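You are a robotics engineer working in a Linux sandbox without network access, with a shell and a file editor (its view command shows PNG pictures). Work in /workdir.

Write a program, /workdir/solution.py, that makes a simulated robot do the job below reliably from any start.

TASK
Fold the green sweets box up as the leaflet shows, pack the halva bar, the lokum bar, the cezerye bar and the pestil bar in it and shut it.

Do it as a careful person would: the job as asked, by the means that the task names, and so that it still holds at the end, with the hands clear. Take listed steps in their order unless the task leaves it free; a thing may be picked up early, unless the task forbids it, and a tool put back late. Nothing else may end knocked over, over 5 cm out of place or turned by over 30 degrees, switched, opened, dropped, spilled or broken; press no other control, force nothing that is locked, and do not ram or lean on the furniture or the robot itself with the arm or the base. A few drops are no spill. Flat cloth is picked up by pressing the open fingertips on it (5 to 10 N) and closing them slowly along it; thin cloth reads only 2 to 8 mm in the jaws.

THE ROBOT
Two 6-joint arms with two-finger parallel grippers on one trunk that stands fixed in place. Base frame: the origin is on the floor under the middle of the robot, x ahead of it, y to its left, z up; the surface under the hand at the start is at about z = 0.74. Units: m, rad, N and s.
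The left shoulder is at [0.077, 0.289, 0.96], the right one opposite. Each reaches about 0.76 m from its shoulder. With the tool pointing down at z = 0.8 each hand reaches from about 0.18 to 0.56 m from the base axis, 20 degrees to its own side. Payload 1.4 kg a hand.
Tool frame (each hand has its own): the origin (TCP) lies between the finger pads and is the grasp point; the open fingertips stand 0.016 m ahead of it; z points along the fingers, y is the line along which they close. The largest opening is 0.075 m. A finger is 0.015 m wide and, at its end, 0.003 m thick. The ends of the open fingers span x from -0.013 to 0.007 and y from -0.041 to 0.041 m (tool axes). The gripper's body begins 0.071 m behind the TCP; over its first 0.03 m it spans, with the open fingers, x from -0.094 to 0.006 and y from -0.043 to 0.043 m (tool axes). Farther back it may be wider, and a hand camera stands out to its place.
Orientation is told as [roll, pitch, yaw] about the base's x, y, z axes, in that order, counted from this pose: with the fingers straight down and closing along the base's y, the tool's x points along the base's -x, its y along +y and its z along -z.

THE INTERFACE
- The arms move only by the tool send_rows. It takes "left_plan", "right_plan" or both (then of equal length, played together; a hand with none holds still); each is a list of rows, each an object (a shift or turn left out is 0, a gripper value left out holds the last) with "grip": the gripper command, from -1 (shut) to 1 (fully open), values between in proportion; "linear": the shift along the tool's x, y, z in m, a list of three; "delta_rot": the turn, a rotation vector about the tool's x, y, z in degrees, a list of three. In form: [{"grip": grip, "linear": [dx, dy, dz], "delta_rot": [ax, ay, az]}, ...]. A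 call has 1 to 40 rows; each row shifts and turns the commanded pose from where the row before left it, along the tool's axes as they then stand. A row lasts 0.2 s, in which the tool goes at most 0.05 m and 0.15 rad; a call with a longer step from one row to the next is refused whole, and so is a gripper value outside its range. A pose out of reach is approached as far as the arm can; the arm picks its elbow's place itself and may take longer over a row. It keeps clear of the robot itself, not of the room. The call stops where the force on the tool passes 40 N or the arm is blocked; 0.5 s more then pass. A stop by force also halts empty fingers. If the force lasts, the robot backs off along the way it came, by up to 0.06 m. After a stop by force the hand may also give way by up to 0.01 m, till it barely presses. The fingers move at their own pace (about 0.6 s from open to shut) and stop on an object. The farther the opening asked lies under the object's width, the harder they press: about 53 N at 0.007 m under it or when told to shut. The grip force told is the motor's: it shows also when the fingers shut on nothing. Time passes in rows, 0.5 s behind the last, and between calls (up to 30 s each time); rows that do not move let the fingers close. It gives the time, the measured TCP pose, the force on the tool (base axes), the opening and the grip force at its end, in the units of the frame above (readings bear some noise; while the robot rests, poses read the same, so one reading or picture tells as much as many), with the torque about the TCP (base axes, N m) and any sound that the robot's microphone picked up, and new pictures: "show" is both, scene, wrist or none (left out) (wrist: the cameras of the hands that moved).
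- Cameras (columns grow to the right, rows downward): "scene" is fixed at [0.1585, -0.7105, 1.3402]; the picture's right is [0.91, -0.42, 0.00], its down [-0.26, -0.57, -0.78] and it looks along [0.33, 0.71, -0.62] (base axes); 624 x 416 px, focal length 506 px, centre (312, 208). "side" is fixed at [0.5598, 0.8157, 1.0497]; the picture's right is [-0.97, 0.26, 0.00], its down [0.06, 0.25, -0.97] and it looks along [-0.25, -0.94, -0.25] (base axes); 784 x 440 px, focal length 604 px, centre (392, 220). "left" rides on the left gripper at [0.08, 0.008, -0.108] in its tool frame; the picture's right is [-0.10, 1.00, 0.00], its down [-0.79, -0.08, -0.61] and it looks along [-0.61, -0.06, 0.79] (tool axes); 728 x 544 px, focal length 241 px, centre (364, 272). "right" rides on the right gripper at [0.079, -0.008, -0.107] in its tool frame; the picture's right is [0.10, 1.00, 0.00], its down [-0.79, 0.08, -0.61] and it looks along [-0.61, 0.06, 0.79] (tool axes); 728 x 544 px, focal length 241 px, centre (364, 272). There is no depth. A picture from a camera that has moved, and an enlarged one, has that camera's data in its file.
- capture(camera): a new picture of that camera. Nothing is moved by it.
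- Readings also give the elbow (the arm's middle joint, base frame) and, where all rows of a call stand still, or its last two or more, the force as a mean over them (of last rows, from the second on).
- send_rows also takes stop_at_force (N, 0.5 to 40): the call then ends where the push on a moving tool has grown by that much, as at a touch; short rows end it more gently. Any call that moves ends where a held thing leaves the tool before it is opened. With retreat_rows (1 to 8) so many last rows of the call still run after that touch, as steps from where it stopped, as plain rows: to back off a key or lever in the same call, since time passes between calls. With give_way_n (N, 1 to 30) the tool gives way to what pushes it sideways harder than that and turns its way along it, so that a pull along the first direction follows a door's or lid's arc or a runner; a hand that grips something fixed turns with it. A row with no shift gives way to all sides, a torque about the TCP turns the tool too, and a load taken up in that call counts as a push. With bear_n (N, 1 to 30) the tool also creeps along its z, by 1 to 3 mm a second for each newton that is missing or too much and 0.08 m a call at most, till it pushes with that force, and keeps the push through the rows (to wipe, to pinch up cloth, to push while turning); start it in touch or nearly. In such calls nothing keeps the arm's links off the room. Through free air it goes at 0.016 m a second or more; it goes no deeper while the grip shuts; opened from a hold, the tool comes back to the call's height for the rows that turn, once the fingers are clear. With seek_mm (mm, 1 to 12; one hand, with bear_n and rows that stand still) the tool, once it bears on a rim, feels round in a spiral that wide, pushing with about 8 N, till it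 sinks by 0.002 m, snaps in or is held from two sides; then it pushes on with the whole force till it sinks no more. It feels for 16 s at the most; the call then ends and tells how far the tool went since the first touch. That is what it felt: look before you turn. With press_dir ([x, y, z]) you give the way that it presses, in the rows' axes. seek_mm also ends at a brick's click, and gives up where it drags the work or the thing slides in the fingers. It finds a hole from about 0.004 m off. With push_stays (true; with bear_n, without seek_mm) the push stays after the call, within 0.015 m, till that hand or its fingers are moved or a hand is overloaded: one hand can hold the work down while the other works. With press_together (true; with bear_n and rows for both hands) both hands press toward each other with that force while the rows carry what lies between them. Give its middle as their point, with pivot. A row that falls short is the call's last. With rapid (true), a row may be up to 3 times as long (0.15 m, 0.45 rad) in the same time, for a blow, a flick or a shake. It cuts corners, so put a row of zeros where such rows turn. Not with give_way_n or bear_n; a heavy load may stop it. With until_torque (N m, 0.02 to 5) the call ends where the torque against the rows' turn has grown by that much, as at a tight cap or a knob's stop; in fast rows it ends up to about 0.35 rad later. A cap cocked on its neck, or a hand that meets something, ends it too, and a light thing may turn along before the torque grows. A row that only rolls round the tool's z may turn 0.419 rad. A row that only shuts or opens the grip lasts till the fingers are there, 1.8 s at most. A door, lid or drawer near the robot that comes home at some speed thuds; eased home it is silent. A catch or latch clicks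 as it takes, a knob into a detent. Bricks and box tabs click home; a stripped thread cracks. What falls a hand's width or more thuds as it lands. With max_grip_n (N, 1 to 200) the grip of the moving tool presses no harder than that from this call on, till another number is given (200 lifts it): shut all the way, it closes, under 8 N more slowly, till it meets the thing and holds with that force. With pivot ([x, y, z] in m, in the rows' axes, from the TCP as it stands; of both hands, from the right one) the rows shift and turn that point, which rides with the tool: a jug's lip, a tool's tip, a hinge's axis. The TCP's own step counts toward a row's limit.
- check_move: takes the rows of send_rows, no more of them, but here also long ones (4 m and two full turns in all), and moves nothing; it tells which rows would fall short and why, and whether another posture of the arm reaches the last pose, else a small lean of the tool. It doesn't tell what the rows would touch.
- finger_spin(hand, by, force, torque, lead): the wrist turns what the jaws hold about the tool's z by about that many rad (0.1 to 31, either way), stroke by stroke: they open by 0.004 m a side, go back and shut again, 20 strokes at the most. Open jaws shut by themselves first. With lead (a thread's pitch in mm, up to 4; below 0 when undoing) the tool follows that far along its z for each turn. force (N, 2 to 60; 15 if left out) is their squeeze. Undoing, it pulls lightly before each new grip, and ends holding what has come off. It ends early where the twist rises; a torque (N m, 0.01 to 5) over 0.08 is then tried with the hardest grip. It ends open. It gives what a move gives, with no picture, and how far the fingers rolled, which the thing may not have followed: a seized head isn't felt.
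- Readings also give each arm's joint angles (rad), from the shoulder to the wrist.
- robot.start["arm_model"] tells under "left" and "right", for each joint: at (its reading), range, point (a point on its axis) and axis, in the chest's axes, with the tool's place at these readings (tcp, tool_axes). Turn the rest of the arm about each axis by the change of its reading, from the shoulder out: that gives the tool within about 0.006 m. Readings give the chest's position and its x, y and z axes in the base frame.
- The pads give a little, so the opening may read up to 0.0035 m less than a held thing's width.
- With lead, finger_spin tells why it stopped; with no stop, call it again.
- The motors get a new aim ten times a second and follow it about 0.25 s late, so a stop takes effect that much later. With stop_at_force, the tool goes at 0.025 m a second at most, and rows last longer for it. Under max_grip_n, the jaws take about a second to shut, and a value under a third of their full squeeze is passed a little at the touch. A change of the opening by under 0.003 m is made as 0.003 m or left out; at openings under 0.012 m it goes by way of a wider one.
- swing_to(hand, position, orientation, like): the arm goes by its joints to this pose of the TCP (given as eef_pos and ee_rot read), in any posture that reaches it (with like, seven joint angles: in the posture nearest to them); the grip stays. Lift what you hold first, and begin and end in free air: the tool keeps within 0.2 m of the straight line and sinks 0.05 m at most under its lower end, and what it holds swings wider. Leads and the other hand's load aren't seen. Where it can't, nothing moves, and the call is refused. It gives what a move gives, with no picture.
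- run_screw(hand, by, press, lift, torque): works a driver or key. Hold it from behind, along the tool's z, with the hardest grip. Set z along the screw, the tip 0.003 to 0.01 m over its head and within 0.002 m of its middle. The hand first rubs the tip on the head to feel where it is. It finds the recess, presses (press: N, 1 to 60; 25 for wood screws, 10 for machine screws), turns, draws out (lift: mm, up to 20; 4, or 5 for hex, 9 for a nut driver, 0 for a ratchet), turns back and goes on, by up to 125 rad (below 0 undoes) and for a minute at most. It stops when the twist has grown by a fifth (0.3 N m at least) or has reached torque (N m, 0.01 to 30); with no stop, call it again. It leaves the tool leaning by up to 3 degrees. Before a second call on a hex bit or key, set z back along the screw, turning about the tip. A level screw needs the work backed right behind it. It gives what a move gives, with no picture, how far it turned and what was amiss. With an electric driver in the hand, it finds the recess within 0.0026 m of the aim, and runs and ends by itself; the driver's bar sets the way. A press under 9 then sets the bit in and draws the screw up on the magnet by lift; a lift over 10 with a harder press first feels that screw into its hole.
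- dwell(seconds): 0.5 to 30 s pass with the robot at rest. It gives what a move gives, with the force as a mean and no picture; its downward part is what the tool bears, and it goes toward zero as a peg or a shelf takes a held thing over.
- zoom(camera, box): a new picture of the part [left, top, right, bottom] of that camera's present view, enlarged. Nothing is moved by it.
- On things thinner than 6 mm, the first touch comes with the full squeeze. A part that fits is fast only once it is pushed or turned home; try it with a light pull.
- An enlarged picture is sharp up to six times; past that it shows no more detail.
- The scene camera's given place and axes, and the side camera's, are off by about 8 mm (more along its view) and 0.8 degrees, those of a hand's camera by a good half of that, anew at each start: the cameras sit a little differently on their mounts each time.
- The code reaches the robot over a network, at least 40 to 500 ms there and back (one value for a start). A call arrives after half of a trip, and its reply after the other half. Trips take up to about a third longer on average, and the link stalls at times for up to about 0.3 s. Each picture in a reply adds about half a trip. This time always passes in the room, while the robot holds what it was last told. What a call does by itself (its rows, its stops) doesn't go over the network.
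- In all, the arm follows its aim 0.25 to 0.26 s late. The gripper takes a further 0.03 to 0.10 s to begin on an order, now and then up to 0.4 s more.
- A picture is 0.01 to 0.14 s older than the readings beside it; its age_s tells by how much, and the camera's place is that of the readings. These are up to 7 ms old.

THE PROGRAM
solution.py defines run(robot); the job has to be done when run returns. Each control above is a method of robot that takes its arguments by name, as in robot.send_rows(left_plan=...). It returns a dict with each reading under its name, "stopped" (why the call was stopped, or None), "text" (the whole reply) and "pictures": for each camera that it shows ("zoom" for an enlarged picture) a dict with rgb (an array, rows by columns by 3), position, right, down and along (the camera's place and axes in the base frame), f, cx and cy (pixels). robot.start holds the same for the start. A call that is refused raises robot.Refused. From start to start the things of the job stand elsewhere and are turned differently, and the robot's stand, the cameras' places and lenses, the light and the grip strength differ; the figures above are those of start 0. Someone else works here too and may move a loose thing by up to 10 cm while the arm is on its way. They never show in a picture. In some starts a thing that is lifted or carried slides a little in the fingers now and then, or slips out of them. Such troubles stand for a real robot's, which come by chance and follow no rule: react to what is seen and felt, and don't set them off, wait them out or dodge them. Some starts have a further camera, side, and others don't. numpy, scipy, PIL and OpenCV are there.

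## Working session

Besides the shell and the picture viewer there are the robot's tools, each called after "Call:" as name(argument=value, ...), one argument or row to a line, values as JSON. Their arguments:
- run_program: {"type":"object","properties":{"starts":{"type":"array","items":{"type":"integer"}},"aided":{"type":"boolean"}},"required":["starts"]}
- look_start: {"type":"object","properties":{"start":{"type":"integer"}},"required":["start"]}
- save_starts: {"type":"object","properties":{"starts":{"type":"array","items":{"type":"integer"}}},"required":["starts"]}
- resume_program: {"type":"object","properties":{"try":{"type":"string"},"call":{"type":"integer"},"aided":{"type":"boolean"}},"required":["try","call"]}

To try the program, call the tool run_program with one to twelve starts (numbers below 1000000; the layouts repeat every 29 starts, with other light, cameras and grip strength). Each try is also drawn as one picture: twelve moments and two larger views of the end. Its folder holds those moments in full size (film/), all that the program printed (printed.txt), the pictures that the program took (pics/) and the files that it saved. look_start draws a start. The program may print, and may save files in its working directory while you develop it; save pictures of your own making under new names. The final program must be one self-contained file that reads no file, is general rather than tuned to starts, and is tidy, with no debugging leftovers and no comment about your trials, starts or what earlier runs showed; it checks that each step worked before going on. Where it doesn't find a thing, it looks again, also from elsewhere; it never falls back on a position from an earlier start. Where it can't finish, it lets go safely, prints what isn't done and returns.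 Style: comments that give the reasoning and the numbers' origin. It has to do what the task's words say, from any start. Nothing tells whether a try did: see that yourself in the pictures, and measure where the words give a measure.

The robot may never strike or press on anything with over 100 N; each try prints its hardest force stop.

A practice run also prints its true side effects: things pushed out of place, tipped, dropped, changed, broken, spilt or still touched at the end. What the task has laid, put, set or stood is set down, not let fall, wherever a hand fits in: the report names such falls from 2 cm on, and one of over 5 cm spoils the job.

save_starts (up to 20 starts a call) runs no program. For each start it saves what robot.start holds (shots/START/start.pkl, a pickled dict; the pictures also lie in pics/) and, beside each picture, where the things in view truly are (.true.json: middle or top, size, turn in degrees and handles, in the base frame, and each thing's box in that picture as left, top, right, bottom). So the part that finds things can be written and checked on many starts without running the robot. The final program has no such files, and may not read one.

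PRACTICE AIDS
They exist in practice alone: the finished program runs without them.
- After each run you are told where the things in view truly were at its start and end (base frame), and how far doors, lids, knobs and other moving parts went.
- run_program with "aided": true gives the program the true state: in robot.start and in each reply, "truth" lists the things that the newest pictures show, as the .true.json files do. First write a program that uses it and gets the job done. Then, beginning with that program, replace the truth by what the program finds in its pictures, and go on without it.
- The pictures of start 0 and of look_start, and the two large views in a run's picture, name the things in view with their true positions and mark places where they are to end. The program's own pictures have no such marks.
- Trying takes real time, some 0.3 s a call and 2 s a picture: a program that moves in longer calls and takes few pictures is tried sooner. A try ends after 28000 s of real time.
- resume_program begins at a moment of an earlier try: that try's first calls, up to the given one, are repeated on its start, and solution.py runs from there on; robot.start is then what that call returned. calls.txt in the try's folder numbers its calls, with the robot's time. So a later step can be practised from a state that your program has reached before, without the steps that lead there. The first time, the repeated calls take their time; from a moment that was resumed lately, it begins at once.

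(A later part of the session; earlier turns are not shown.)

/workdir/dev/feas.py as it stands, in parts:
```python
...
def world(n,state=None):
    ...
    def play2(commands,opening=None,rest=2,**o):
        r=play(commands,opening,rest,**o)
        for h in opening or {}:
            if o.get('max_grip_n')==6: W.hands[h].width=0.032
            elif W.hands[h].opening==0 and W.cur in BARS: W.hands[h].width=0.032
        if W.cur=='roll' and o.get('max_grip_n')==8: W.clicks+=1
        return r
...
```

```bash
cd /workdir/dev; sed -i "s/if W.cur=='roll' and o.get('max_grip_n')==8: W.clicks+=1/if W.cur=='roll': W.clicks+=1/" feas.py; (OMP_NUM_THREADS=1 timeout 500 python3 feas.py 3 & OMP_NUM_THREADS=1 timeout 500 python3 feas.py 12; wait) 2>&1 | cut -c1-1200
```

```text
12 OK cpu 148 698 14.0 20.0 [388.0, -9.0] -3 | side+ edge l1.02 | side+ l0.7 | side- edge l0.91 | side- S(4,-0,9) l1.04 r0.83 | fear+ r0.91 | fear- r1.05 | bear+ l0.76 | bear- l0.94 | inner edge r0.92 | front r0.87 | roll S(-2,-2,-13) r1.19 r0.99 | flap edge l1.16 | flap l0.88 | wing+ edge l1.13 | wing+ l0.68 | wing- edge l1.08 | wing- l0.76 | halva l0.98 x60,-16,0,0 | lokum l1.17 x20,-16,0,0 | cezerye r0.76 x-20,-32,-18,0 | pestil r1.04 x-60,0,0,0 | lift S(-0,0,0) r1.19 l0.97 | raise l0.89 | shut l0.93 TUCK 1.01
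3 OK cpu 204 807 11.0 2.0 [402.0, -71.0] -4 | side+ edge l1.13 | side+ l0.84 | side- edge S(5,-1,3) l1.18 l1.0 | side- S(7,1,-1) l1.12 r0.84 | fear+ S(-2,2,-19) l1.18 r0.89 | fear- r1.02 | bear+ l0.9 | bear- l0.96 | inner edge r0.92 | front r0.87 | roll S(-4,-2,-1) l1.18 r1.0 | flap edge l1.17 | flap l0.88 | wing+ edge l1.2 | wing+ l0.81 | wing- edge S(2,-1,-1) r1.2 l1.05 | wing- S(3,-8,-8) r1.2 l0.81 | halva l-0.83 xNone,24,0,0 | halva r0.63 x20,-40,0,0 | lokum l0.72 x60,24,0,0 | cezerye N-9 xNone,-32,0,0 | cezerye r1.13 x-20,-8,0,0 | pestil r1.04 x-60,0,0,0 | lift l0.3 out of reach left | raise l0.91 | shut l0.95 TUCK 1.01
```

Call:
run_program(
  starts=[59,61,62,63,64,66,69,70,71,73,74,76],
  aided=true,
)

```text
start 59: the program ran to its end; ended at 1985 s after 1246 calls; force stops 0; side effects: none; picture: runs/097_start59/film.png
truly, at the start (base frame, m): green sweets box middle [0.416, 0.061, 0.741], turned 19.0 degrees; halva bar middle [0.291, 0.396, 0.749], turned 41.0 degrees; green sweets box inside top [0.416, 0.062, 0.743], turned 19.0 degrees; lokum bar middle [0.604, 0.426, 0.749], turned -43.0 degrees; cezerye bar middle [0.277, -0.187, 0.749], turned -6.0 degrees; pestil bar middle [0.441, -0.275, 0.749], turned -46.0 degrees; green sweets box lid flap middle [0.336, 0.3, 0.741], turned to 0.0 degrees (shut 90.0, open 0.0); green sweets box lid middle [0.361, 0.225, 0.741], turned to -0.0 degrees (shut 90.0, open 0.0); green sweets box right lid wing middle [0.463, 0.262, 0.741], turned to 0.0 degrees (shut 90.0, open 0.0); green sweets box left lid wing middle [0.257, 0.193, 0.741], turned to 0.0 degrees (shut 90.0, open 0.0); green sweets box back wall middle [0.388, 0.145, 0.741], turned to -0.0 degrees (shut 90.0,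 open 0.0); green sweets box left front ear middle [0.332, -0.064, 0.741], turned to -0.0 degrees (shut 90.0, open 0.0); green sweets box left side middle [0.303, 0.023, 0.741], turned to 0.0 degrees (shut 90.0, open 0.0); green sweets box right back ear middle [0.501, 0.183, 0.741], turned to 0.0 degrees (shut 90.0, open 0.0); green sweets box left back ear middle [0.275, 0.107, 0.741], turned to 0.0 degrees (shut 90.0, open 0.0); green sweets box front wall middle [0.445, -0.024, 0.741], turned to -0.0 degrees (shut 90.0, open 0.0)
truly, at the end (base frame, m): green sweets box middle [0.36, 0.052, 0.741], turned -19.0 degrees; green sweets box inside top [0.361, 0.053, 0.743], turned -19.0 degrees; pestil bar middle [0.304, 0.073, 0.752], turned 71.0 degrees; green sweets box back wall middle [0.382, 0.116, 0.764], turned to 87.0 degrees (shut 90.0, open 0.0); green sweets box left lid wing middle [0.275, 0.085, 0.772], turned to 90.3 degrees (shut 90.0, open 0.0); green sweets box left side middle [0.269, 0.083, 0.764], turned to 89.4 degrees (shut 90.0, open 0.0); green sweets box lid middle [0.363, 0.059, 0.789], turned to 90.9 degrees (shut 90.0, open 0.0); green sweets box right back ear middle [0.448, 0.089, 0.764], turned to 89.3 degrees (shut 90.0, open 0.0); green sweets box left front ear middle [0.275, 0.014, 0.764], turned to 89.6 degrees (shut 90.0, open 0.0); green sweets box wall top middle [0.34, -0.008, 0.787], turned to 89.6 degrees (shut 90.0, open 0.0); green sweets box right front ear middle [0.404, -0.03, 0.764], turned to 89.6 degrees (shut 90.0, open 0.0); green sweets box front wall middle [0.339, -0.011, 0.764], turned to 89.3 degrees (shut 90.0, open 0.0); green sweets box lid flap middle [0.342, 0.0, 0.773], turned to 88.3 degrees (shut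 90.0, open 0.0); green sweets box inner wall middle [0.341, -0.005, 0.764], turned to 89.5 degrees (shut 90.0, open 0.0); green sweets box right lid wing middle [0.449, 0.026, 0.772], turned to 87.5 degrees (shut 90.0, open 0.0); green sweets box right side middle [0.452, 0.021, 0.764], turned to 89.4 degrees (shut 90.0, open 0.0)
truly, parts that move: green sweets box lid flap turns from 90 (shut) to 0 (open) degrees: 0 at the start, 0 to 133.5 on the way, 88.3 at the end; green sweets box lid turns from 90 (shut) to 0 (open) degrees: -0 at the start, -0.1 to 92.5 on the way, 90.9 at the end; green sweets box right lid wing turns from 90 (shut) to 0 (open) degrees: 0 at the start, 0 to 156.2 on the way, 87.5 at the end; green sweets box left lid wing turns from 90 (shut) to 0 (open) degrees: 0 at the start, 0 to 160.7 on the way, 90.3 at the end; green sweets box back wall turns from 90 (shut) to 0 (open) degrees: -0 at the start, -0.4 to 90.6 on the way, 87 at the end; green sweets box left front ear turns from 90 (shut) to 0 (open) degrees: -0 at the start, -13.9 to 161.2 on the way, 89.6 at the end; green sweets box left side turns from 90 (shut) to 0 (open) degrees: 0 at the start, 0 to 139 on the way, 89.4 at the end; green sweets box right back ear turns from 90 (shut) to 0 (open) degrees: 0 at the start, -40.9 to 157.4 on the way, 89.3 at the end
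{'side- edge': 1, 'side-': 2, 'side+ edge': 1, 'side+': 1, 'fear+': 2, 'fear-': 2, 'bear+': 1, 'bear-': 1, 'side+ upright': 1, 'side- upright': 1, 'inner edge': 1, 'front': 1, 'roll': 1, 'flap edge': 2, 'flap': 1, 'wing+ edge': 1, 'wing+': 1, 'wing- edge': 1, 'wing-': 2, 'halva': 1, 'lokum': 1, 'cezerye': 1, 'pestil': 1, 'lift': 1, 'raise': 1, 'shut': 1}

start 61: the program ran to its end; ended at 2703 s after 1928 calls; force stops 4, the hardest at 40 N; side effects: none; picture: runs/097_start61/film.png
truly, at the start (base frame, m): green sweets box middle [0.29, 0.01, 0.741], turned 22.0 degrees; halva bar middle [0.227, 0.35, 0.749], turned 7.0 degrees; green sweets box inside top [0.289, 0.011, 0.743], turned 22.0 degrees; lokum bar middle [0.401, 0.345, 0.749], turned 165.0 degrees; cezerye bar middle [0.194, -0.262, 0.749], turned 146.0 degrees; pestil bar middle [0.43, -0.252, 0.749], turned -24.0 degrees; green sweets box wall top middle [0.334, -0.097, 0.741], turned to -0.0 degrees (shut 90.0, open 0.0); green sweets box inner wall middle [0.343, -0.12, 0.741], turned to -0.0 degrees (shut 90.0, open 0.0); green sweets box front wall middle [0.324, -0.073, 0.741], turned to -0.0 degrees (shut 90.0, open 0.0); green sweets box left front ear middle [0.214, -0.12, 0.741], turned to -0.0 degrees (shut 90.0, open 0.0); green sweets box right front ear middle [0.435, -0.03, 0.741], turned to -0.0 degrees (shut 90.0, open 0.0); green sweets box left side middle [0.18, -0.035, 0.741], turned to 0.0 degrees (shut 90.0, open 0.0); green sweets box right back ear middle [0.366, 0.137, 0.741], turned to 0.0 degrees (shut 90.0, open 0.0); green sweets box back wall middle [0.256, 0.093, 0.741], turned to -0.0 degrees (shut 90.0, open 0.0); green sweets box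 right lid wing middle [0.324, 0.214, 0.741], turned to 0.0 degrees (shut 90.0, open 0.0); green sweets box lid middle [0.224, 0.17, 0.741], turned to -0.0 degrees (shut 90.0, open 0.0)
truly, at the end (base frame, m): green sweets box middle [0.37, 0.113, 0.741], turned -16.0 degrees; halva bar middle [0.349, 0.123, 0.752], turned 74.0 degrees; lokum bar middle [0.428, 0.093, 0.752], turned 74.0 degrees; cezerye bar middle [0.387, 0.103, 0.752], turned -106.0 degrees; pestil bar middle [0.311, 0.123, 0.752], turned 74.0 degrees; green sweets box left lid wing middle [0.298, 0.197, 0.834], turned to 88.1 degrees (shut 90.0, open 0.0); green sweets box lid flap middle [0.384, 0.161, 0.91], turned to 16.9 degrees (shut 90.0, open 0.0); green sweets box lid middle [0.392, 0.187, 0.836], turned to 53.9 degrees (shut 90.0, open 0.0); green sweets box left back ear middle [0.32, 0.195, 0.764], turned to 87.8 degrees (shut 90.0, open 0.0); green sweets box back wall middle [0.393, 0.191, 0.759], turned to 52.4 degrees (shut 90.0, open 0.0); green sweets box left side middle [0.277, 0.14, 0.764], turned to 89.4 degrees (shut 90.0, open 0.0); green sweets box right lid wing middle [0.476, 0.145, 0.834], turned to 88.8 degrees (shut 90.0, open 0.0); green sweets box right back ear middle [0.457, 0.155, 0.764], turned to 88.7 degrees (shut 90.0, open 0.0); green sweets box wall top middle [0.353, 0.052, 0.787], turned to 88.3 degrees (shut 90.0, open 0.0); green sweets box inner wall middle [0.354, 0.056, 0.765], turned to 90.8 degrees (shut 90.0, open 0.0); green sweets box front wall middle [0.352, 0.049, 0.764], turned to 89.3 degrees (shut 90.0, open 0.0)
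truly, parts that move: green sweets box wall top turns from 90 (shut) to 0 (open) degrees: -0 at the start, -0 to 93.2 on the way, 88.3 at the end; green sweets box inner wall turns from 90 (shut) to 0 (open) degrees: -0 at the start, -0 to 125.9 on the way, 90.8 at the end; green sweets box front wall turns from 90 (shut) to 0 (open) degrees: -0 at the start, -0.1 to 90.8 on the way, 89.3 at the end; green sweets box left front ear turns from 90 (shut) to 0 (open) degrees: -0 at the start, -16.7 to 155.3 on the way, 89.6 at the end; green sweets box right front ear turns from 90 (shut) to 0 (open) degrees: -0 at the start, -34.8 to 155.4 on the way, 89.6 at the end; green sweets box left side turns from 90 (shut) to 0 (open) degrees: 0 at the start, 0 to 140.3 on the way, 89.4 at the end; green sweets box right back ear turns from 90 (shut) to 0 (open) degrees: 0 at the start, -34.7 to 160.1 on the way, 88.7 at the end; green sweets box back wall turns from 90 (shut) to 0 (open) degrees: -0 at the start, -0.8 to 90.6 on the way, 52.4 at the end
{'side+ edge': 1, 'side+': 1, 'side- edge': 1, 'side-': 2, 'fear+': 1, 'fear-': 1, 'bear+': 1, 'bear-': 1, 'side+ upright': 1, 'side- upright': 1, 'inner edge': 1, 'front': 1, 'roll': 5, 'flap edge': 2, 'flap': 2, 'wing+ edge': 1, 'wing+': 1, 'wing- edge': 1, 'wing-': 2, 'halva': 1, 'lokum': 1, 'cezerye': 2, 'pestil': 1, 'lift': 1, 'raise': 1, 'shut': 6}

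start 62: the program ran to its end; ended at 1883 s after 1167 calls; force stops 0; side effects: none; picture: runs/097_start62/film.png
truly, at the start (base frame, m): green sweets box middle [0.32, 0.022, 0.741], turned 20.0 degrees; halva bar middle [0.332, 0.346, 0.749], turned -179.0 degrees; green sweets box inside top [0.319, 0.024, 0.743], turned 20.0 degrees; lokum bar middle [0.516, 0.29, 0.749], turned 154.0 degrees; cezerye bar middle [0.223, -0.355, 0.749], turned -102.0 degrees; pestil bar middle [0.42, -0.276, 0.749], turned 19.0 degrees; green sweets box right lid wing middle [0.36, 0.225, 0.741], turned to 0.0 degrees (shut 90.0, open 0.0); green sweets box right back ear middle [0.4, 0.147, 0.741], turned to 0.0 degrees (shut 90.0, open 0.0); green sweets box lid middle [0.259, 0.185, 0.741], turned to -0.0 degrees (shut 90.0, open 0.0); green sweets box back wall middle [0.289, 0.106, 0.741], turned to -0.0 degrees (shut 90.0, open 0.0); green sweets box lid flap middle [0.232, 0.259, 0.741], turned to 0.0 degrees (shut 90.0, open 0.0); green sweets box right side middle [0.431, 0.064, 0.741], turned to 0.0 degrees (shut 90.0, open 0.0); green sweets box left front ear middle [0.24, -0.105, 0.741], turned to -0.0 degrees (shut 90.0, open 0.0); green sweets box left lid wing middle [0.156, 0.15, 0.741], turned to 0.0 degrees (shut 90.0, open 0.0); green sweets box left side middle [0.208, -0.019, 0.741], turned to 0.0 degrees (shut 90.0, open 0.0); green sweets box front wall middle [0.351, -0.061, 0.741], turned to -0.0 degrees (shut 90.0, open 0.0)
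truly, at the end (base frame, m): green sweets box middle [0.37, -0.001, 0.741], turned -7.0 degrees; halva bar middle [0.433, 0.0, 0.752], turned 82.0 degrees; green sweets box inside top [0.37, 0.001, 0.743], turned -7.0 degrees; lokum bar middle [0.39, -0.005, 0.752], turned 83.0 degrees; cezerye bar middle [0.226, -0.352, 0.749], turned -114.0 degrees; pestil bar middle [0.42, -0.276, 0.749], turned 19.0 degrees; green sweets box left lid wing middle [0.302, 0.185, 0.758], turned to 91.1 degrees (shut 90.0, open 0.0); green sweets box lid flap middle [0.401, 0.238, 0.759], turned to 69.7 degrees (shut 90.0, open 0.0); green sweets box lid middle [0.392, 0.171, 0.742], turned to -0.0 degrees (shut 90.0, open 0.0); green sweets box wall top middle [0.362, -0.064, 0.786], turned to 93.5 degrees (shut 90.0, open 0.0); green sweets box front wall middle [0.361, -0.067, 0.764], turned to 89.4 degrees (shut 90.0, open 0.0); green sweets box inner wall middle [0.362, -0.06, 0.764], turned to 85.6 degrees (shut 90.0, open 0.0); green sweets box right front ear middle [0.429, -0.073, 0.764], turned to 89.6 degrees (shut 90.0, open 0.0); green sweets box left back ear middle [0.307, 0.07, 0.764], turned to 91.2 degrees (shut 90.0, open 0.0); green sweets box right lid wing middle [0.484, 0.162, 0.758], turned to 91.2 degrees (shut 90.0, open 0.0); green sweets box back wall middle [0.381, 0.087, 0.741], turned to 0.0 degrees (shut 90.0, open 0.0)
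truly, parts that move: green sweets box right lid wing turns from 90 (shut) to 0 (open) degrees: 0 at the start, 0 to 161.1 on the way, 91.2 at the end; green sweets box right back ear turns from 90 (shut) to 0 (open) degrees: 0 at the start, -35.5 to 159.9 on the way, 90.9 at the end; green sweets box lid turns from 90 (shut) to 0 (open) degrees: -0 at the start, -0.2 to 0.3 on the way, -0 at the end; green sweets box back wall turns from 90 (shut) to 0 (open) degrees: -0 at the start, -0.5 to 2.8 on the way, 0 at the end; green sweets box lid flap turns from 90 (shut) to 0 (open) degrees: 0 at the start, 0 to 125.4 on the way, 69.7 at the end; green sweets box right side turns from 90 (shut) to 0 (open) degrees: 0 at the start, 0 to 146.1 on the way, 89.6 at the end; green sweets box left front ear turns from 90 (shut) to 0 (open) degrees: -0 at the start, -13.9 to 156 on the way, 89.6 at the end; green sweets box left lid wing turns from 90 (shut) to 0 (open) degrees: 0 at the start, 0 to 161.1 on the way, 91.1 at the end
{'side+ edge': 1, 'side+': 1, 'side- edge': 1, 'side-': 2, 'fear+': 1, 'fear-': 1, 'bear+': 1, 'bear-': 1, 'side+ upright': 1, 'side- upright': 1, 'inner edge': 1, 'front': 1, 'roll': 2, 'flap edge': 2, 'flap': 1, 'wing+ edge': 1, 'wing+': 1, 'wing- edge': 1, 'wing-': 1, 'halva': 1, 'lokum': 1, 'cezerye': 6}

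start 63: the program ran to its end; ended at 1984 s after 1231 calls; force stops 0; side effects: none; picture: runs/097_start63/film.png
truly, at the start (base frame, m): green sweets box middle [0.353, -0.021, 0.741], turned -15.0 degrees; halva bar middle [0.312, 0.33, 0.749], turned -23.0 degrees; green sweets box inside top [0.354, -0.019, 0.743], turned -15.0 degrees; lokum bar middle [0.47, 0.328, 0.749], turned 60.0 degrees; cezerye bar middle [0.215, -0.354, 0.749], turned 161.0 degrees; pestil bar middle [0.436, -0.33, 0.749], turned -132.0 degrees; green sweets box left back ear middle [0.261, 0.095, 0.741], turned to 0.0 degrees (shut 90.0, open 0.0); green sweets box left lid wing middle [0.293, 0.177, 0.741], turned to 0.0 degrees (shut 90.0, open 0.0); green sweets box back wall middle [0.376, 0.066, 0.741], turned to -0.0 degrees (shut 90.0, open 0.0); green sweets box lid middle [0.397, 0.147, 0.741], turned to -0.0 degrees (shut 90.0, open 0.0); green sweets box inner wall middle [0.317, -0.156, 0.741], turned to 0.0 degrees (shut 90.0, open 0.0); green sweets box wall top middle [0.324, -0.132, 0.741], turned to -0.0 degrees (shut 90.0, open 0.0); green sweets box left side middle [0.238, 0.01, 0.741], turned to 0.0 degrees (shut 90.0, open 0.0); green sweets box front wall middle [0.331, -0.107, 0.741], turned to -0.0 degrees (shut 90.0, open 0.0); green sweets box lid flap middle [0.418, 0.224, 0.741], turned to 0.0 degrees (shut 90.0, open 0.0); green sweets box left front ear middle [0.215, -0.079, 0.741], turned to -0.0 degrees (shut 90.0, open 0.0)
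truly, at the end (base frame, m): green sweets box middle [0.42, -0.006, 0.741], turned -2.0 degrees; green sweets box inside top [0.42, -0.004, 0.743], turned -2.0 degrees; pestil bar middle [0.361, -0.004, 0.752], turned -92.0 degrees; green sweets box wall top middle [0.418, -0.069, 0.787], turned to 89.7 degrees (shut 90.0, open 0.0); green sweets box front wall middle [0.418, -0.073, 0.764], turned to 89.3 degrees (shut 90.0, open 0.0); green sweets box inner wall middle [0.418, -0.065, 0.764], turned to 89.4 degrees (shut 90.0, open 0.0); green sweets box lid flap middle [0.418, -0.061, 0.763], turned to 84.4 degrees (shut 90.0, open 0.0); green sweets box back wall middle [0.423, 0.062, 0.764], turned to 87.4 degrees (shut 90.0, open 0.0); green sweets box left side middle [0.324, -0.002, 0.764], turned to 89.7 degrees (shut 90.0, open 0.0); green sweets box right front ear middle [0.486, -0.072, 0.764], turned to 89.6 degrees (shut 90.0, open 0.0); green sweets box left lid wing middle [0.328, 0.003, 0.767], turned to 89.8 degrees (shut 90.0, open 0.0); green sweets box lid middle [0.42, 0.001, 0.784], turned to 95.2 degrees (shut 90.0, open 0.0); green sweets box right back ear middle [0.494, 0.055, 0.764], turned to 89.4 degrees (shut 90.0, open 0.0); green sweets box right side middle [0.517, -0.009, 0.764], turned to 89.7 degrees (shut 90.0, open 0.0); green sweets box right lid wing middle [0.512, -0.004, 0.767], turned to 90.7 degrees (shut 90.0, open 0.0)
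truly, parts that move: green sweets box left back ear turns from 90 (shut) to 0 (open) degrees: 0 at the start, -17.5 to 154.5 on the way, 89.4 at the end; green sweets box left lid wing turns from 90 (shut) to 0 (open) degrees: 0 at the start, 0 to 164.5 on the way, 89.8 at the end; green sweets box back wall turns from 90 (shut) to 0 (open) degrees: -0 at the start, -0.4 to 90.6 on the way, 87.4 at the end; green sweets box lid turns from 90 (shut) to 0 (open) degrees: -0 at the start, -0.1 to 95.2 on the way, 95.2 at the end; green sweets box inner wall turns from 90 (shut) to 0 (open) degrees: 0 at the start, 0 to 123.9 on the way, 89.4 at the end; green sweets box wall top turns from 90 (shut) to 0 (open) degrees: -0 at the start, -0 to 92.1 on the way, 89.7 at the end; green sweets box left side turns from 90 (shut) to 0 (open) degrees: 0 at the start, 0 to 140.4 on the way, 89.7 at the end; green sweets box front wall turns from 90 (shut) to 0 (open) degrees: -0 at the start, -0.1 to 91.8 on the way, 89.3 at the end
{'side+ edge': 1, 'side+': 1, 'side- edge': 2, 'side-': 2, 'fear+': 1, 'fear-': 1, 'bear+': 1, 'bear-': 1, 'side+ upright': 1, 'side- upright': 1, 'inner edge': 1, 'front': 1, 'roll': 1, 'flap edge': 2, 'flap': 2, 'wing+ edge': 1, 'wing+': 1, 'wing- edge': 1, 'wing-': 1, 'halva': 1, 'lokum': 1, 'cezerye': 2, 'pestil': 1, 'lift': 1, 'raise': 1, 'shut': 1}

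start 64: the program ran to its end; ended at 1783 s after 1230 calls; force stops 0; side effects: none; picture: runs/097_start64/film.png
truly, at the start (base frame, m): green sweets box middle [0.464, -0.066, 0.741], turned -7.0 degrees; halva bar middle [0.325, 0.258, 0.749], turned 101.0 degrees; green sweets box inside top [0.465, -0.064, 0.743], turned -7.0 degrees; lokum bar middle [0.646, 0.208, 0.749], turned 42.0 degrees; cezerye bar middle [0.475, -0.354, 0.749], turned 151.0 degrees; pestil bar middle [0.342, -0.355, 0.749], turned -141.0 degrees; green sweets box left front ear middle [0.336, -0.143, 0.741], turned to -0.0 degrees (shut 90.0, open 0.0); green sweets box inner wall middle [0.448, -0.205, 0.741], turned to 0.0 degrees (shut 90.0, open 0.0); green sweets box wall top middle [0.451, -0.18, 0.741], turned to -0.0 degrees (shut 90.0, open 0.0); green sweets box front wall middle [0.454, -0.155, 0.741], turned to -0.0 degrees (shut 90.0, open 0.0); green sweets box left back ear middle [0.357, 0.036, 0.741], turned to 0.0 degrees (shut 90.0, open 0.0); green sweets box left lid wing middle [0.377, 0.122, 0.741], turned to 0.0 degrees (shut 90.0, open 0.0); green sweets box left side middle [0.346, -0.052, 0.741], turned to 0.0 degrees (shut 90.0, open 0.0); green sweets box back wall middle [0.475, 0.023, 0.741], turned to -0.0 degrees (shut 90.0, open 0.0); green sweets box lid middle [0.485, 0.106, 0.741], turned to -0.0 degrees (shut 90.0, open 0.0); green sweets box right front ear middle [0.572, -0.171, 0.741], turned to -0.0 degrees (shut 90.0, open 0.0)
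truly, at the end (base frame, m): green sweets box middle [0.452, -0.012, 0.741], turned -4.0 degrees; green sweets box inside top [0.452, -0.011, 0.743], turned -4.0 degrees; cezerye bar middle [0.436, -0.014, 0.752], turned -97.0 degrees; pestil bar middle [0.394, -0.006, 0.752], turned -95.0 degrees; green sweets box left front ear middle [0.38, -0.071, 0.764], turned to 89.6 degrees (shut 90.0, open 0.0); green sweets box wall top middle [0.448, -0.076, 0.787], turned to 90.4 degrees (shut 90.0, open 0.0); green sweets box back wall middle [0.456, 0.055, 0.764], turned to 87.1 degrees (shut 90.0, open 0.0); green sweets box front wall middle [0.447, -0.079, 0.764], turned to 89.3 degrees (shut 90.0, open 0.0); green sweets box inner wall middle [0.448, -0.072, 0.764], turned to 88.7 degrees (shut 90.0, open 0.0); green sweets box lid flap middle [0.448, -0.067, 0.77], turned to 87.4 degrees (shut 90.0, open 0.0); green sweets box left lid wing middle [0.36, -0.002, 0.771], turned to 89.5 degrees (shut 90.0, open 0.0); green sweets box left side middle [0.355, -0.006, 0.764], turned to 89.3 degrees (shut 90.0, open 0.0); green sweets box lid middle [0.452, -0.005, 0.788], turned to 91.9 degrees (shut 90.0, open 0.0); green sweets box right front ear middle [0.516, -0.08, 0.764], turned to 89.6 degrees (shut 90.0, open 0.0); green sweets box right back ear middle [0.527, 0.046, 0.764], turned to 89.3 degrees (shut 90.0, open 0.0); green sweets box right side middle [0.548, -0.019, 0.764], turned to 89.3 degrees (shut 90.0, open 0.0)
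truly, parts that move: green sweets box left front ear turns from 90 (shut) to 0 (open) degrees: -0 at the start, -30.1 to 155.7 on the way, 89.6 at the end; green sweets box inner wall turns from 90 (shut) to 0 (open) degrees: 0 at the start, 0 to 125.6 on the way, 88.7 at the end; green sweets box wall top turns from 90 (shut) to 0 (open) degrees: -0 at the start, -0 to 92.7 on the way, 90.4 at the end; green sweets box front wall turns from 90 (shut) to 0 (open) degrees: -0 at the start, -0.1 to 90.6 on the way, 89.3 at the end; green sweets box left back ear turns from 90 (shut) to 0 (open) degrees: 0 at the start, -30.2 to 157.5 on the way, 89.3 at the end; green sweets box left lid wing turns from 90 (shut) to 0 (open) degrees: 0 at the start, 0 to 164 on the way, 89.5 at the end; green sweets box left side turns from 90 (shut) to 0 (open) degrees: 0 at the start, 0 to 142.9 on the way, 89.3 at the end; green sweets box back wall turns from 90 (shut) to 0 (open) degrees: -0 at the start, -0.8 to 90.6 on the way, 87.1 at the end
{'side- edge': 1, 'side-': 2, 'side+ edge': 1, 'side+': 1, 'fear+': 1, 'fear-': 1, 'bear+': 1, 'bear-': 1, 'side+ upright': 1, 'side- upright': 1, 'inner edge': 1, 'front': 1, 'roll': 1, 'flap edge': 1, 'flap': 3, 'wing+ edge': 1, 'wing+': 2, 'wing- edge': 1, 'wing-': 1, 'halva': 1, 'lokum': 2, 'cezerye': 1, 'pestil': 1, 'lift': 1, 'raise': 1, 'shut': 1}

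start 66: the program ran to its end; ended at 1315 s after 852 calls; force stops 0; side effects: none; picture: runs/097_start66/film.png
truly, at the start (base frame, m): green sweets box middle [0.271, 0.104, 0.741], turned 28.0 degrees; halva bar middle [0.246, 0.457, 0.749], turned -128.0 degrees; green sweets box inside top [0.27, 0.106, 0.743], turned 28.0 degrees; lokum bar middle [0.309, 0.372, 0.749], turned -176.0 degrees; cezerye bar middle [0.217, -0.242, 0.749], turned -153.0 degrees; pestil bar middle [0.392, -0.223, 0.749], turned -116.0 degrees; green sweets box left front ear middle [0.21, -0.033, 0.741], turned to -0.0 degrees (shut 90.0, open 0.0); green sweets box wall top middle [0.326, 0.003, 0.741], turned to -0.0 degrees (shut 90.0, open 0.0); green sweets box inner wall middle [0.338, -0.019, 0.741], turned to -0.0 degrees (shut 90.0, open 0.0); green sweets box front wall middle [0.313, 0.026, 0.741], turned to -0.0 degrees (shut 90.0, open 0.0); green sweets box right lid wing middle [0.282, 0.311, 0.741], turned to 0.0 degrees (shut 90.0, open 0.0); green sweets box left side middle [0.166, 0.048, 0.741], turned to 0.0 degrees (shut 90.0, open 0.0); green sweets box right back ear middle [0.333, 0.239, 0.741], turned to 0.0 degrees (shut 90.0, open 0.0); green sweets box right front ear middle [0.419, 0.08, 0.741], turned to -0.0 degrees (shut 90.0, open 0.0); green sweets box lid middle [0.188, 0.257, 0.741], turned to -0.0 degrees (shut 90.0, open 0.0); green sweets box right side middle [0.375, 0.161, 0.741], turned to 0.0 degrees (shut 90.0, open 0.0)
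truly, at the end (base frame, m): green sweets box middle [0.395, 0.159, 0.742], turned 24.0 degrees; halva bar middle [0.246, 0.457, 0.749], turned -128.0 degrees; green sweets box inside top [0.394, 0.161, 0.743], turned 24.0 degrees; lokum bar middle [0.317, 0.44, 0.749], turned -156.0 degrees; cezerye bar middle [0.217, -0.242, 0.749], turned -153.0 degrees; pestil bar middle [0.392, -0.223, 0.749], turned -116.0 degrees; green sweets box lid middle [0.324, 0.317, 0.741], turned to -0.0 degrees (shut 90.0, open 0.0); green sweets box left back ear middle [0.303, 0.187, 0.765], turned to 90.2 degrees (shut 90.0, open 0.0); green sweets box back wall middle [0.358, 0.241, 0.742], turned to 0.0 degrees (shut 90.0, open 0.0); green sweets box left lid wing middle [0.223, 0.275, 0.742], turned to 0.0 degrees (shut 90.0, open 0.0); green sweets box lid flap middle [0.291, 0.39, 0.742], turned to 0.0 degrees (shut 90.0, open 0.0); green sweets box right back ear middle [0.436, 0.247, 0.767], turned to 90.1 degrees (shut 90.0, open 0.0); green sweets box right lid wing middle [0.422, 0.364, 0.742], turned to 0.3 degrees (shut 90.0, open 0.0); green sweets box left side middle [0.305, 0.119, 0.764], turned to 86.6 degrees (shut 90.0, open 0.0); green sweets box right side middle [0.485, 0.2, 0.764], turned to 83.6 degrees (shut 90.0, open 0.0); green sweets box left front ear middle [0.358, 0.072, 0.766], turned to 86.9 degrees (shut 90.0, open 0.0)
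truly, parts that move: green sweets box left front ear turns from 90 (shut) to 0 (open) degrees: -0 at the start, -33.4 to 154.8 on the way, 86.9 at the end; green sweets box wall top turns from 90 (shut) to 0 (open) degrees: -0 at the start, -0 to 1.1 on the way, 0.4 at the end; green sweets box inner wall turns from 90 (shut) to 0 (open) degrees: -0 at the start, -0.2 to 0.5 on the way, -0.2 at the end; green sweets box front wall turns from 90 (shut) to 0 (open) degrees: -0 at the start, -0.9 to 0.9 on the way, -0 at the end; green sweets box right lid wing turns from 90 (shut) to 0 (open) degrees: 0 at the start, 0 to 0.3 on the way, 0.3 at the end; green sweets box left side turns from 90 (shut) to 0 (open) degrees: 0 at the start, 0 to 142 on the way, 86.6 at the end; green sweets box right back ear turns from 90 (shut) to 0 (open) degrees: 0 at the start, -20.9 to 159.8 on the way, 90.1 at the end; green sweets box right front ear turns from 90 (shut) to 0 (open) degrees: -0 at the start, -20.8 to 153.4 on the way, 86.1 at the end
{'side+ edge': 1, 'side+': 1, 'side- edge': 1, 'side-': 2, 'fear+': 2, 'fear-': 1, 'bear+': 2, 'bear-': 3, 'side+ upright': 1, 'side- upright': 1, 'inner edge': 6}

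start 69: the program ran to its end; ended at 1492 s after 972 calls; force stops 0; side effects: none; picture: runs/097_start69/film.png
truly, at the start (base frame, m): green sweets box middle [0.473, -0.054, 0.741], turned -31.0 degrees; halva bar middle [0.406, 0.384, 0.749], turned 176.0 degrees; green sweets box inside top [0.473, -0.053, 0.743], turned -31.0 degrees; lokum bar middle [0.561, 0.328, 0.749], turned -172.0 degrees; cezerye bar middle [0.334, -0.245, 0.749], turned 63.0 degrees; pestil bar middle [0.441, -0.326, 0.749], turned -10.0 degrees; green sweets box inner wall middle [0.4, -0.174, 0.741], turned to 0.0 degrees (shut 90.0, open 0.0); green sweets box wall top middle [0.413, -0.153, 0.741], turned to -0.0 degrees (shut 90.0, open 0.0); green sweets box front wall middle [0.426, -0.13, 0.741], turned to -0.0 degrees (shut 90.0, open 0.0); green sweets box left front ear middle [0.323, -0.071, 0.741], turned to -0.0 degrees (shut 90.0, open 0.0); green sweets box left back ear middle [0.417, 0.083, 0.741], turned to 0.0 degrees (shut 90.0, open 0.0); green sweets box left lid wing middle [0.471, 0.153, 0.741], turned to 0.0 degrees (shut 90.0, open 0.0); green sweets box right front ear middle [0.527, -0.194, 0.741], turned to -0.0 degrees (shut 90.0, open 0.0); green sweets box left side middle [0.371, 0.008, 0.741], turned to 0.0 degrees (shut 90.0, open 0.0); green sweets box right side middle [0.575, -0.116, 0.741], turned to 0.0 degrees (shut 90.0, open 0.0); green sweets box lid middle [0.562, 0.094, 0.741], turned to -0.0 degrees (shut 90.0, open 0.0)
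truly, at the end (base frame, m): green sweets box middle [0.474, -0.077, 0.742], turned -21.0 degrees; halva bar middle [0.406, 0.384, 0.749], turned 176.0 degrees; green sweets box inside top [0.475, -0.076, 0.743], turned -21.0 degrees; lokum bar middle [0.561, 0.328, 0.749], turned -172.0 degrees; cezerye bar middle [0.333, -0.25, 0.749], turned 63.0 degrees; pestil bar middle [0.441, -0.326, 0.749], turned -10.0 degrees; green sweets box left front ear middle [0.333, -0.122, 0.752], turned to -2.3 degrees (shut 90.0, open 0.0); green sweets box wall top middle [0.449, -0.144, 0.789], turned to 24.8 degrees (shut 90.0, open 0.0); green sweets box inner wall middle [0.453, -0.132, 0.811], turned to 15.5 degrees (shut 90.0, open 0.0); green sweets box front wall middle [0.449, -0.142, 0.764], turned to 82.1 degrees (shut 90.0, open 0.0); green sweets box left lid wing middle [0.435, 0.126, 0.742], turned to 0.2 degrees (shut 90.0, open 0.0); green sweets box left side middle [0.366, -0.036, 0.753], turned to 31.6 degrees (shut 90.0, open 0.0); green sweets box right front ear middle [0.549, -0.204, 0.754], turned to -3.0 degrees (shut 90.0, open 0.0); green sweets box left back ear middle [0.402, 0.02, 0.775], turned to 86.2 degrees (shut 90.0, open 0.0); green sweets box lid flap middle [0.564, 0.159, 0.742], turned to 0.0 degrees (shut 90.0, open 0.0); green sweets box lid middle [0.536, 0.085, 0.742], turned to -0.0 degrees (shut 90.0, open 0.0)
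truly, parts that move: green sweets box inner wall turns from 90 (shut) to 0 (open) degrees: 0 at the start, -0.1 to 37.4 on the way, 15.5 at the end; green sweets box wall top turns from 90 (shut) to 0 (open) degrees: -0 at the start, -0 to 52.7 on the way, 24.8 at the end; green sweets box front wall turns from 90 (shut) to 0 (open) degrees: -0 at the start, -0.1 to 142.4 on the way, 82.1 at the end; green sweets box left front ear turns from 90 (shut) to 0 (open) degrees: -0 at the start, -41.9 to 159.8 on the way, -2.3 at the end; green sweets box left back ear turns from 90 (shut) to 0 (open) degrees: 0 at the start, -20.9 to 154 on the way, 86.2 at the end; green sweets box left lid wing turns from 90 (shut) to 0 (open) degrees: 0 at the start, 0 to 0.2 on the way, 0.2 at the end; green sweets box right front ear turns from 90 (shut) to 0 (open) degrees: -0 at the start, -41.8 to 155.7 on the way, -3 at the end; green sweets box left side turns from 90 (shut) to 0 (open) degrees: 0 at the start, 0 to 141.7 on the way, 31.6 at the end
{'side- edge': 1, 'side-': 6, 'side+ edge': 3, 'side+': 4, 'fear+': 1, 'fear-': 1, 'bear+': 1, 'bear-': 1, 'side+ upright': 1, 'side- upright': 1, 'inner edge': 1, 'front': 1, 'roll': 1, 'seat': 1}

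start 70: the program ran to its end; ended at 1909 s after 1174 calls; force stops 0; side effects: none; picture: runs/097_start70/film.png
truly, at the start (base frame, m): green sweets box middle [0.37, 0.008, 0.741], turned 1.0 degrees; halva bar middle [0.567, 0.266, 0.749], turned -8.0 degrees; green sweets box inside top [0.37, 0.01, 0.743], turned 1.0 degrees; lokum bar middle [0.356, 0.365, 0.749], turned 61.0 degrees; cezerye bar middle [0.582, -0.415, 0.749], turned 62.0 degrees; pestil bar middle [0.287, -0.271, 0.749], turned -114.0 degrees; green sweets box back wall middle [0.368, 0.098, 0.741], turned to -0.0 degrees (shut 90.0, open 0.0); green sweets box left back ear middle [0.25, 0.095, 0.741], turned to 0.0 degrees (shut 90.0, open 0.0); green sweets box lid middle [0.367, 0.182, 0.741], turned to -0.0 degrees (shut 90.0, open 0.0); green sweets box left lid wing middle [0.258, 0.183, 0.741], turned to 0.0 degrees (shut 90.0, open 0.0); green sweets box left side middle [0.251, 0.007, 0.741], turned to 0.0 degrees (shut 90.0, open 0.0); green sweets box lid flap middle [0.366, 0.261, 0.741], turned to 0.0 degrees (shut 90.0, open 0.0); green sweets box right back ear middle [0.487, 0.099, 0.741], turned to 0.0 degrees (shut 90.0, open 0.0); green sweets box right lid wing middle [0.476, 0.186, 0.741], turned to 0.0 degrees (shut 90.0, open 0.0); green sweets box front wall middle [0.371, -0.081, 0.741], turned to -0.0 degrees (shut 90.0, open 0.0); green sweets box right side middle [0.489, 0.01, 0.741], turned to 0.0 degrees (shut 90.0, open 0.0)
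truly, at the end (base frame, m): green sweets box middle [0.425, 0.007, 0.741], turned -5.0 degrees; green sweets box inside top [0.426, 0.008, 0.743], turned -5.0 degrees; green sweets box left back ear middle [0.36, 0.077, 0.764], turned to 89.5 degrees (shut 90.0, open 0.0); green sweets box wall top middle [0.419, -0.057, 0.786], turned to 91.1 degrees (shut 90.0, open 0.0); green sweets box back wall middle [0.432, 0.074, 0.764], turned to 87.0 degrees (shut 90.0, open 0.0); green sweets box front wall middle [0.419, -0.06, 0.764], turned to 89.3 degrees (shut 90.0, open 0.0); green sweets box lid flap middle [0.42, -0.048, 0.772], turned to 88.1 degrees (shut 90.0, open 0.0); green sweets box inner wall middle [0.42, -0.053, 0.764], turned to 88.0 degrees (shut 90.0, open 0.0); green sweets box left lid wing middle [0.334, 0.019, 0.772], turned to 89.9 degrees (shut 90.0, open 0.0); green sweets box left side middle [0.329, 0.016, 0.764], turned to 89.5 degrees (shut 90.0, open 0.0); green sweets box lid middle [0.426, 0.014, 0.788], turned to 91.1 degrees (shut 90.0, open 0.0); green sweets box right front ear middle [0.487, -0.063, 0.764], turned to 89.6 degrees (shut 90.0, open 0.0); green sweets box right back ear middle [0.502, 0.063, 0.764], turned to 89.3 degrees (shut 90.0, open 0.0); green sweets box right side middle [0.522, -0.002, 0.764], turned to 89.4 degrees (shut 90.0, open 0.0)
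truly, parts that move: green sweets box back wall turns from 90 (shut) to 0 (open) degrees: -0 at the start, -0.5 to 90.7 on the way, 87 at the end; green sweets box left back ear turns from 90 (shut) to 0 (open) degrees: 0 at the start, -17 to 162.1 on the way, 89.5 at the end; green sweets box lid turns from 90 (shut) to 0 (open) degrees: -0 at the start, -0.1 to 92 on the way, 91.1 at the end; green sweets box left lid wing turns from 90 (shut) to 0 (open) degrees: 0 at the start, 0 to 162.8 on the way, 89.9 at the end; green sweets box left side turns from 90 (shut) to 0 (open) degrees: 0 at the start, 0 to 139.3 on the way, 89.5 at the end; green sweets box lid flap turns from 90 (shut) to 0 (open) degrees: 0 at the start, 0 to 132.5 on the way, 88.1 at the end; green sweets box right back ear turns from 90 (shut) to 0 (open) degrees: 0 at the start, -4.4 to 160.7 on the way, 89.3 at the end; green sweets box right lid wing turns from 90 (shut) to 0 (open) degrees: 0 at the start, 0 to 163.1 on the way, 92.5 at the end
{'side+ edge': 1, 'side+': 1, 'side- edge': 1, 'side-': 2, 'fear+': 1, 'fear-': 1, 'bear+': 1, 'bear-': 2, 'side+ upright': 1, 'side- upright': 1, 'inner edge': 1, 'front': 1, 'roll': 1, 'flap edge': 1, 'flap': 3, 'wing+ edge': 1, 'wing+': 1, 'wing- edge': 1, 'wing-': 2, 'halva': 1, 'lokum': 1, 'cezerye': 1, 'pestil': 1, 'lift': 1, 'raise': 1, 'shut': 1}

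start 71: the program ran to its end; ended at 1853 s after 1198 calls; force stops 1, the hardest at 40 N; side effects: none; picture: runs/097_start71/film.png
truly, at the start (base frame, m): green sweets box middle [0.394, -0.13, 0.741], turned -13.0 degrees; halva bar middle [0.338, 0.217, 0.749], turned 172.0 degrees; green sweets box inside top [0.394, -0.128, 0.743], turned -13.0 degrees; lokum bar middle [0.488, 0.262, 0.749], turned -65.0 degrees; cezerye bar middle [0.325, -0.442, 0.749], turned 76.0 degrees; pestil bar middle [0.547, -0.359, 0.749], turned 13.0 degrees; green sweets box left lid wing middle [0.328, 0.067, 0.741], turned to 0.0 degrees (shut 90.0, open 0.0); green sweets box left back ear middle [0.298, -0.016, 0.741], turned to 0.0 degrees (shut 90.0, open 0.0); green sweets box left side middle [0.278, -0.102, 0.741], turned to 0.0 degrees (shut 90.0, open 0.0); green sweets box inner wall middle [0.362, -0.266, 0.741], turned to 0.0 degrees (shut 90.0, open 0.0); green sweets box lid middle [0.434, 0.039, 0.741], turned to -0.0 degrees (shut 90.0, open 0.0); green sweets box wall top middle [0.368, -0.242, 0.741], turned to -0.0 degrees (shut 90.0, open 0.0); green sweets box left front ear middle [0.257, -0.192, 0.741], turned to -0.0 degrees (shut 90.0, open 0.0); green sweets box front wall middle [0.374, -0.216, 0.741], turned to -0.0 degrees (shut 90.0, open 0.0); green sweets box back wall middle [0.414, -0.043, 0.741], turned to -0.0 degrees (shut 90.0, open 0.0); green sweets box lid flap middle [0.452, 0.117, 0.741], turned to 0.0 degrees (shut 90.0, open 0.0)
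truly, at the end (base frame, m): green sweets box middle [0.394, -0.102, 0.741], turned -41.0 degrees; green sweets box inside top [0.395, -0.1, 0.743], turned -41.0 degrees; pestil bar middle [0.41, -0.115, 0.752], turned 48.0 degrees; green sweets box wall top middle [0.353, -0.15, 0.786], turned to 92.6 degrees (shut 90.0, open 0.0); green sweets box right front ear middle [0.405, -0.194, 0.764], turned to 89.6 degrees (shut 90.0, open 0.0); green sweets box front wall middle [0.351, -0.152, 0.764], turned to 89.4 degrees (shut 90.0, open 0.0); green sweets box inner wall middle [0.355, -0.147, 0.764], turned to 86.4 degrees (shut 90.0, open 0.0); green sweets box lid flap middle [0.358, -0.144, 0.762], turned to 84.1 degrees (shut 90.0, open 0.0); green sweets box lid middle [0.399, -0.096, 0.783], turned to 95.5 degrees (shut 90.0, open 0.0); green sweets box right side middle [0.468, -0.164, 0.764], turned to 89.7 degrees (shut 90.0, open 0.0); green sweets box right lid wing middle [0.467, -0.157, 0.767], turned to 92.7 degrees (shut 90.0, open 0.0); green sweets box left side middle [0.321, -0.039, 0.764], turned to 89.7 degrees (shut 90.0, open 0.0); green sweets box left lid wing middle [0.327, -0.038, 0.767], turned to 89.0 degrees (shut 90.0, open 0.0); green sweets box right back ear middle [0.49, -0.1, 0.764], turned to 89.4 degrees (shut 90.0, open 0.0); green sweets box back wall middle [0.438, -0.05, 0.764], turned to 87.4 degrees (shut 90.0, open 0.0); green sweets box left back ear middle [0.381, -0.007, 0.764], turned to 89.5 degrees (shut 90.0, open 0.0)
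truly, parts that move: green sweets box left lid wing turns from 90 (shut) to 0 (open) degrees: 0 at the start, 0 to 154.4 on the way, 89 at the end; green sweets box left back ear turns from 90 (shut) to 0 (open) degrees: 0 at the start, -9.2 to 160.7 on the way, 89.5 at the end; green sweets box left side turns from 90 (shut) to 0 (open) degrees: 0 at the start, 0 to 135 on the way, 89.7 at the end; green sweets box inner wall turns from 90 (shut) to 0 (open) degrees: 0 at the start, -0.1 to 124 on the way, 86.4 at the end; green sweets box lid turns from 90 (shut) to 0 (open) degrees: -0 at the start, -0.3 to 95.5 on the way, 95.5 at the end; green sweets box wall top turns from 90 (shut) to 0 (open) degrees: -0 at the start, -0 to 93.7 on the way, 92.6 at the end; green sweets box left front ear turns from 90 (shut) to 0 (open) degrees: -0 at the start, -9.2 to 155.5 on the way, 89.6 at the end; green sweets box front wall turns from 90 (shut) to 0 (open) degrees: -0 at the start, -0.1 to 91.3 on the way, 89.4 at the end
{'side+ edge': 1, 'side+': 1, 'side- edge': 1, 'side-': 2, 'fear+': 1, 'fear-': 1, 'bear+': 1, 'bear-': 1, 'side+ upright': 1, 'side- upright': 1, 'inner edge': 1, 'front': 1, 'roll': 1, 'flap edge': 2, 'flap': 2, 'wing+ edge': 1, 'wing+': 1, 'wing- edge': 1, 'wing-': 3, 'halva': 1, 'lokum': 1, 'cezerye': 1, 'pestil': 1, 'lift': 1, 'raise': 1, 'shut': 1}

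start 73: the program ran to its end; ended at 1899 s after 1245 calls; force stops 1, the hardest at 40 N; side effects: none; picture: runs/097_start73/film.png
truly, at the start (base frame, m): green sweets box middle [0.365, 0.065, 0.741], turned 28.0 degrees; halva bar middle [0.304, 0.377, 0.749], turned 157.0 degrees; green sweets box inside top [0.364, 0.066, 0.743], turned 28.0 degrees; lokum bar middle [0.495, 0.341, 0.749], turned 20.0 degrees; cezerye bar middle [0.277, -0.311, 0.749], turned 161.0 degrees; pestil bar middle [0.287, -0.205, 0.749], turned 159.0 degrees; green sweets box left front ear middle [0.303, -0.072, 0.741], turned to -0.0 degrees (shut 90.0, open 0.0); green sweets box lid middle [0.284, 0.218, 0.741], turned to -0.0 degrees (shut 90.0, open 0.0); green sweets box right lid wing middle [0.379, 0.271, 0.741], turned to 0.0 degrees (shut 90.0, open 0.0); green sweets box back wall middle [0.323, 0.144, 0.741], turned to -0.0 degrees (shut 90.0, open 0.0); green sweets box lid flap middle [0.247, 0.288, 0.741], turned to 0.0 degrees (shut 90.0, open 0.0); green sweets box right back ear middle [0.429, 0.199, 0.741], turned to 0.0 degrees (shut 90.0, open 0.0); green sweets box wall top middle [0.419, -0.037, 0.741], turned to -0.0 degrees (shut 90.0, open 0.0); green sweets box front wall middle [0.407, -0.014, 0.741], turned to -0.0 degrees (shut 90.0, open 0.0); green sweets box left side middle [0.26, 0.009, 0.741], turned to 0.0 degrees (shut 90.0, open 0.0); green sweets box inner wall middle [0.431, -0.06, 0.741], turned to -0.0 degrees (shut 90.0, open 0.0)
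truly, at the end (base frame, m): green sweets box middle [0.373, 0.107, 0.741], turned -1.0 degrees; green sweets box inside top [0.373, 0.109, 0.743], turned -1.0 degrees; green sweets box left back ear middle [0.303, 0.172, 0.764], turned to 89.3 degrees (shut 90.0, open 0.0); green sweets box back wall middle [0.375, 0.175, 0.764], turned to 87.1 degrees (shut 90.0, open 0.0); green sweets box left lid wing middle [0.281, 0.114, 0.771], turned to 90.5 degrees (shut 90.0, open 0.0); green sweets box lid middle [0.373, 0.115, 0.787], turned to 92.1 degrees (shut 90.0, open 0.0); green sweets box left side middle [0.276, 0.109, 0.764], turned to 89.3 degrees (shut 90.0, open 0.0); green sweets box wall top middle [0.372, 0.044, 0.787], turned to 89.4 degrees (shut 90.0, open 0.0); green sweets box right lid wing middle [0.465, 0.11, 0.771], turned to 90.9 degrees (shut 90.0, open 0.0); green sweets box lid flap middle [0.372, 0.052, 0.77], turned to 87.3 degrees (shut 90.0, open 0.0); green sweets box inner wall middle [0.372, 0.048, 0.764], turned to 89.7 degrees (shut 90.0, open 0.0); green sweets box right side middle [0.47, 0.105, 0.764], turned to 89.3 degrees (shut 90.0, open 0.0); green sweets box front wall middle [0.372, 0.041, 0.764], turned to 89.3 degrees (shut 90.0, open 0.0); green sweets box right front ear middle [0.44, 0.043, 0.764], turned to 89.6 degrees (shut 90.0, open 0.0); leaflet middle [0.688, -0.119, 0.873], turned -101.0 degrees
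truly, parts that move: green sweets box left front ear turns from 90 (shut) to 0 (open) degrees: -0 at the start, -19.3 to 158.8 on the way, 89.6 at the end; green sweets box lid turns from 90 (shut) to 0 (open) degrees: -0 at the start, -1.2 to 92.1 on the way, 92.1 at the end; green sweets box right lid wing turns from 90 (shut) to 0 (open) degrees: 0 at the start, 0 to 159.9 on the way, 90.9 at the end; green sweets box back wall turns from 90 (shut) to 0 (open) degrees: -0 at the start, -0.6 to 90.6 on the way, 87.1 at the end; green sweets box lid flap turns from 90 (shut) to 0 (open) degrees: 0 at the start, 0 to 129.4 on the way, 87.3 at the end; green sweets box right back ear turns from 90 (shut) to 0 (open) degrees: 0 at the start, -17.2 to 157.4 on the way, 90.1 at the end; green sweets box wall top turns from 90 (shut) to 0 (open) degrees: -0 at the start, -0 to 91.6 on the way, 89.4 at the end; green sweets box front wall turns from 90 (shut) to 0 (open) degrees: -0 at the start, -0.1 to 90.7 on the way, 89.3 at the end
{'side+ edge': 1, 'side+': 1, 'side- edge': 2, 'side-': 2, 'fear+': 1, 'fear-': 2, 'bear+': 1, 'bear-': 1, 'side+ upright': 1, 'side- upright': 1, 'inner edge': 1, 'front': 1, 'roll': 1, 'flap edge': 2, 'flap': 1, 'wing+ edge': 1, 'wing+': 1, 'wing- edge': 2, 'wing-': 2, 'halva': 2, 'lokum': 2, 'cezerye': 1, 'pestil': 1, 'lift': 1, 'raise': 1, 'shut': 1}

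start 74: the program ran to its end; ended at 2005 s after 1282 calls; force stops 0; side effects: none; picture: runs/097_start74/film.png
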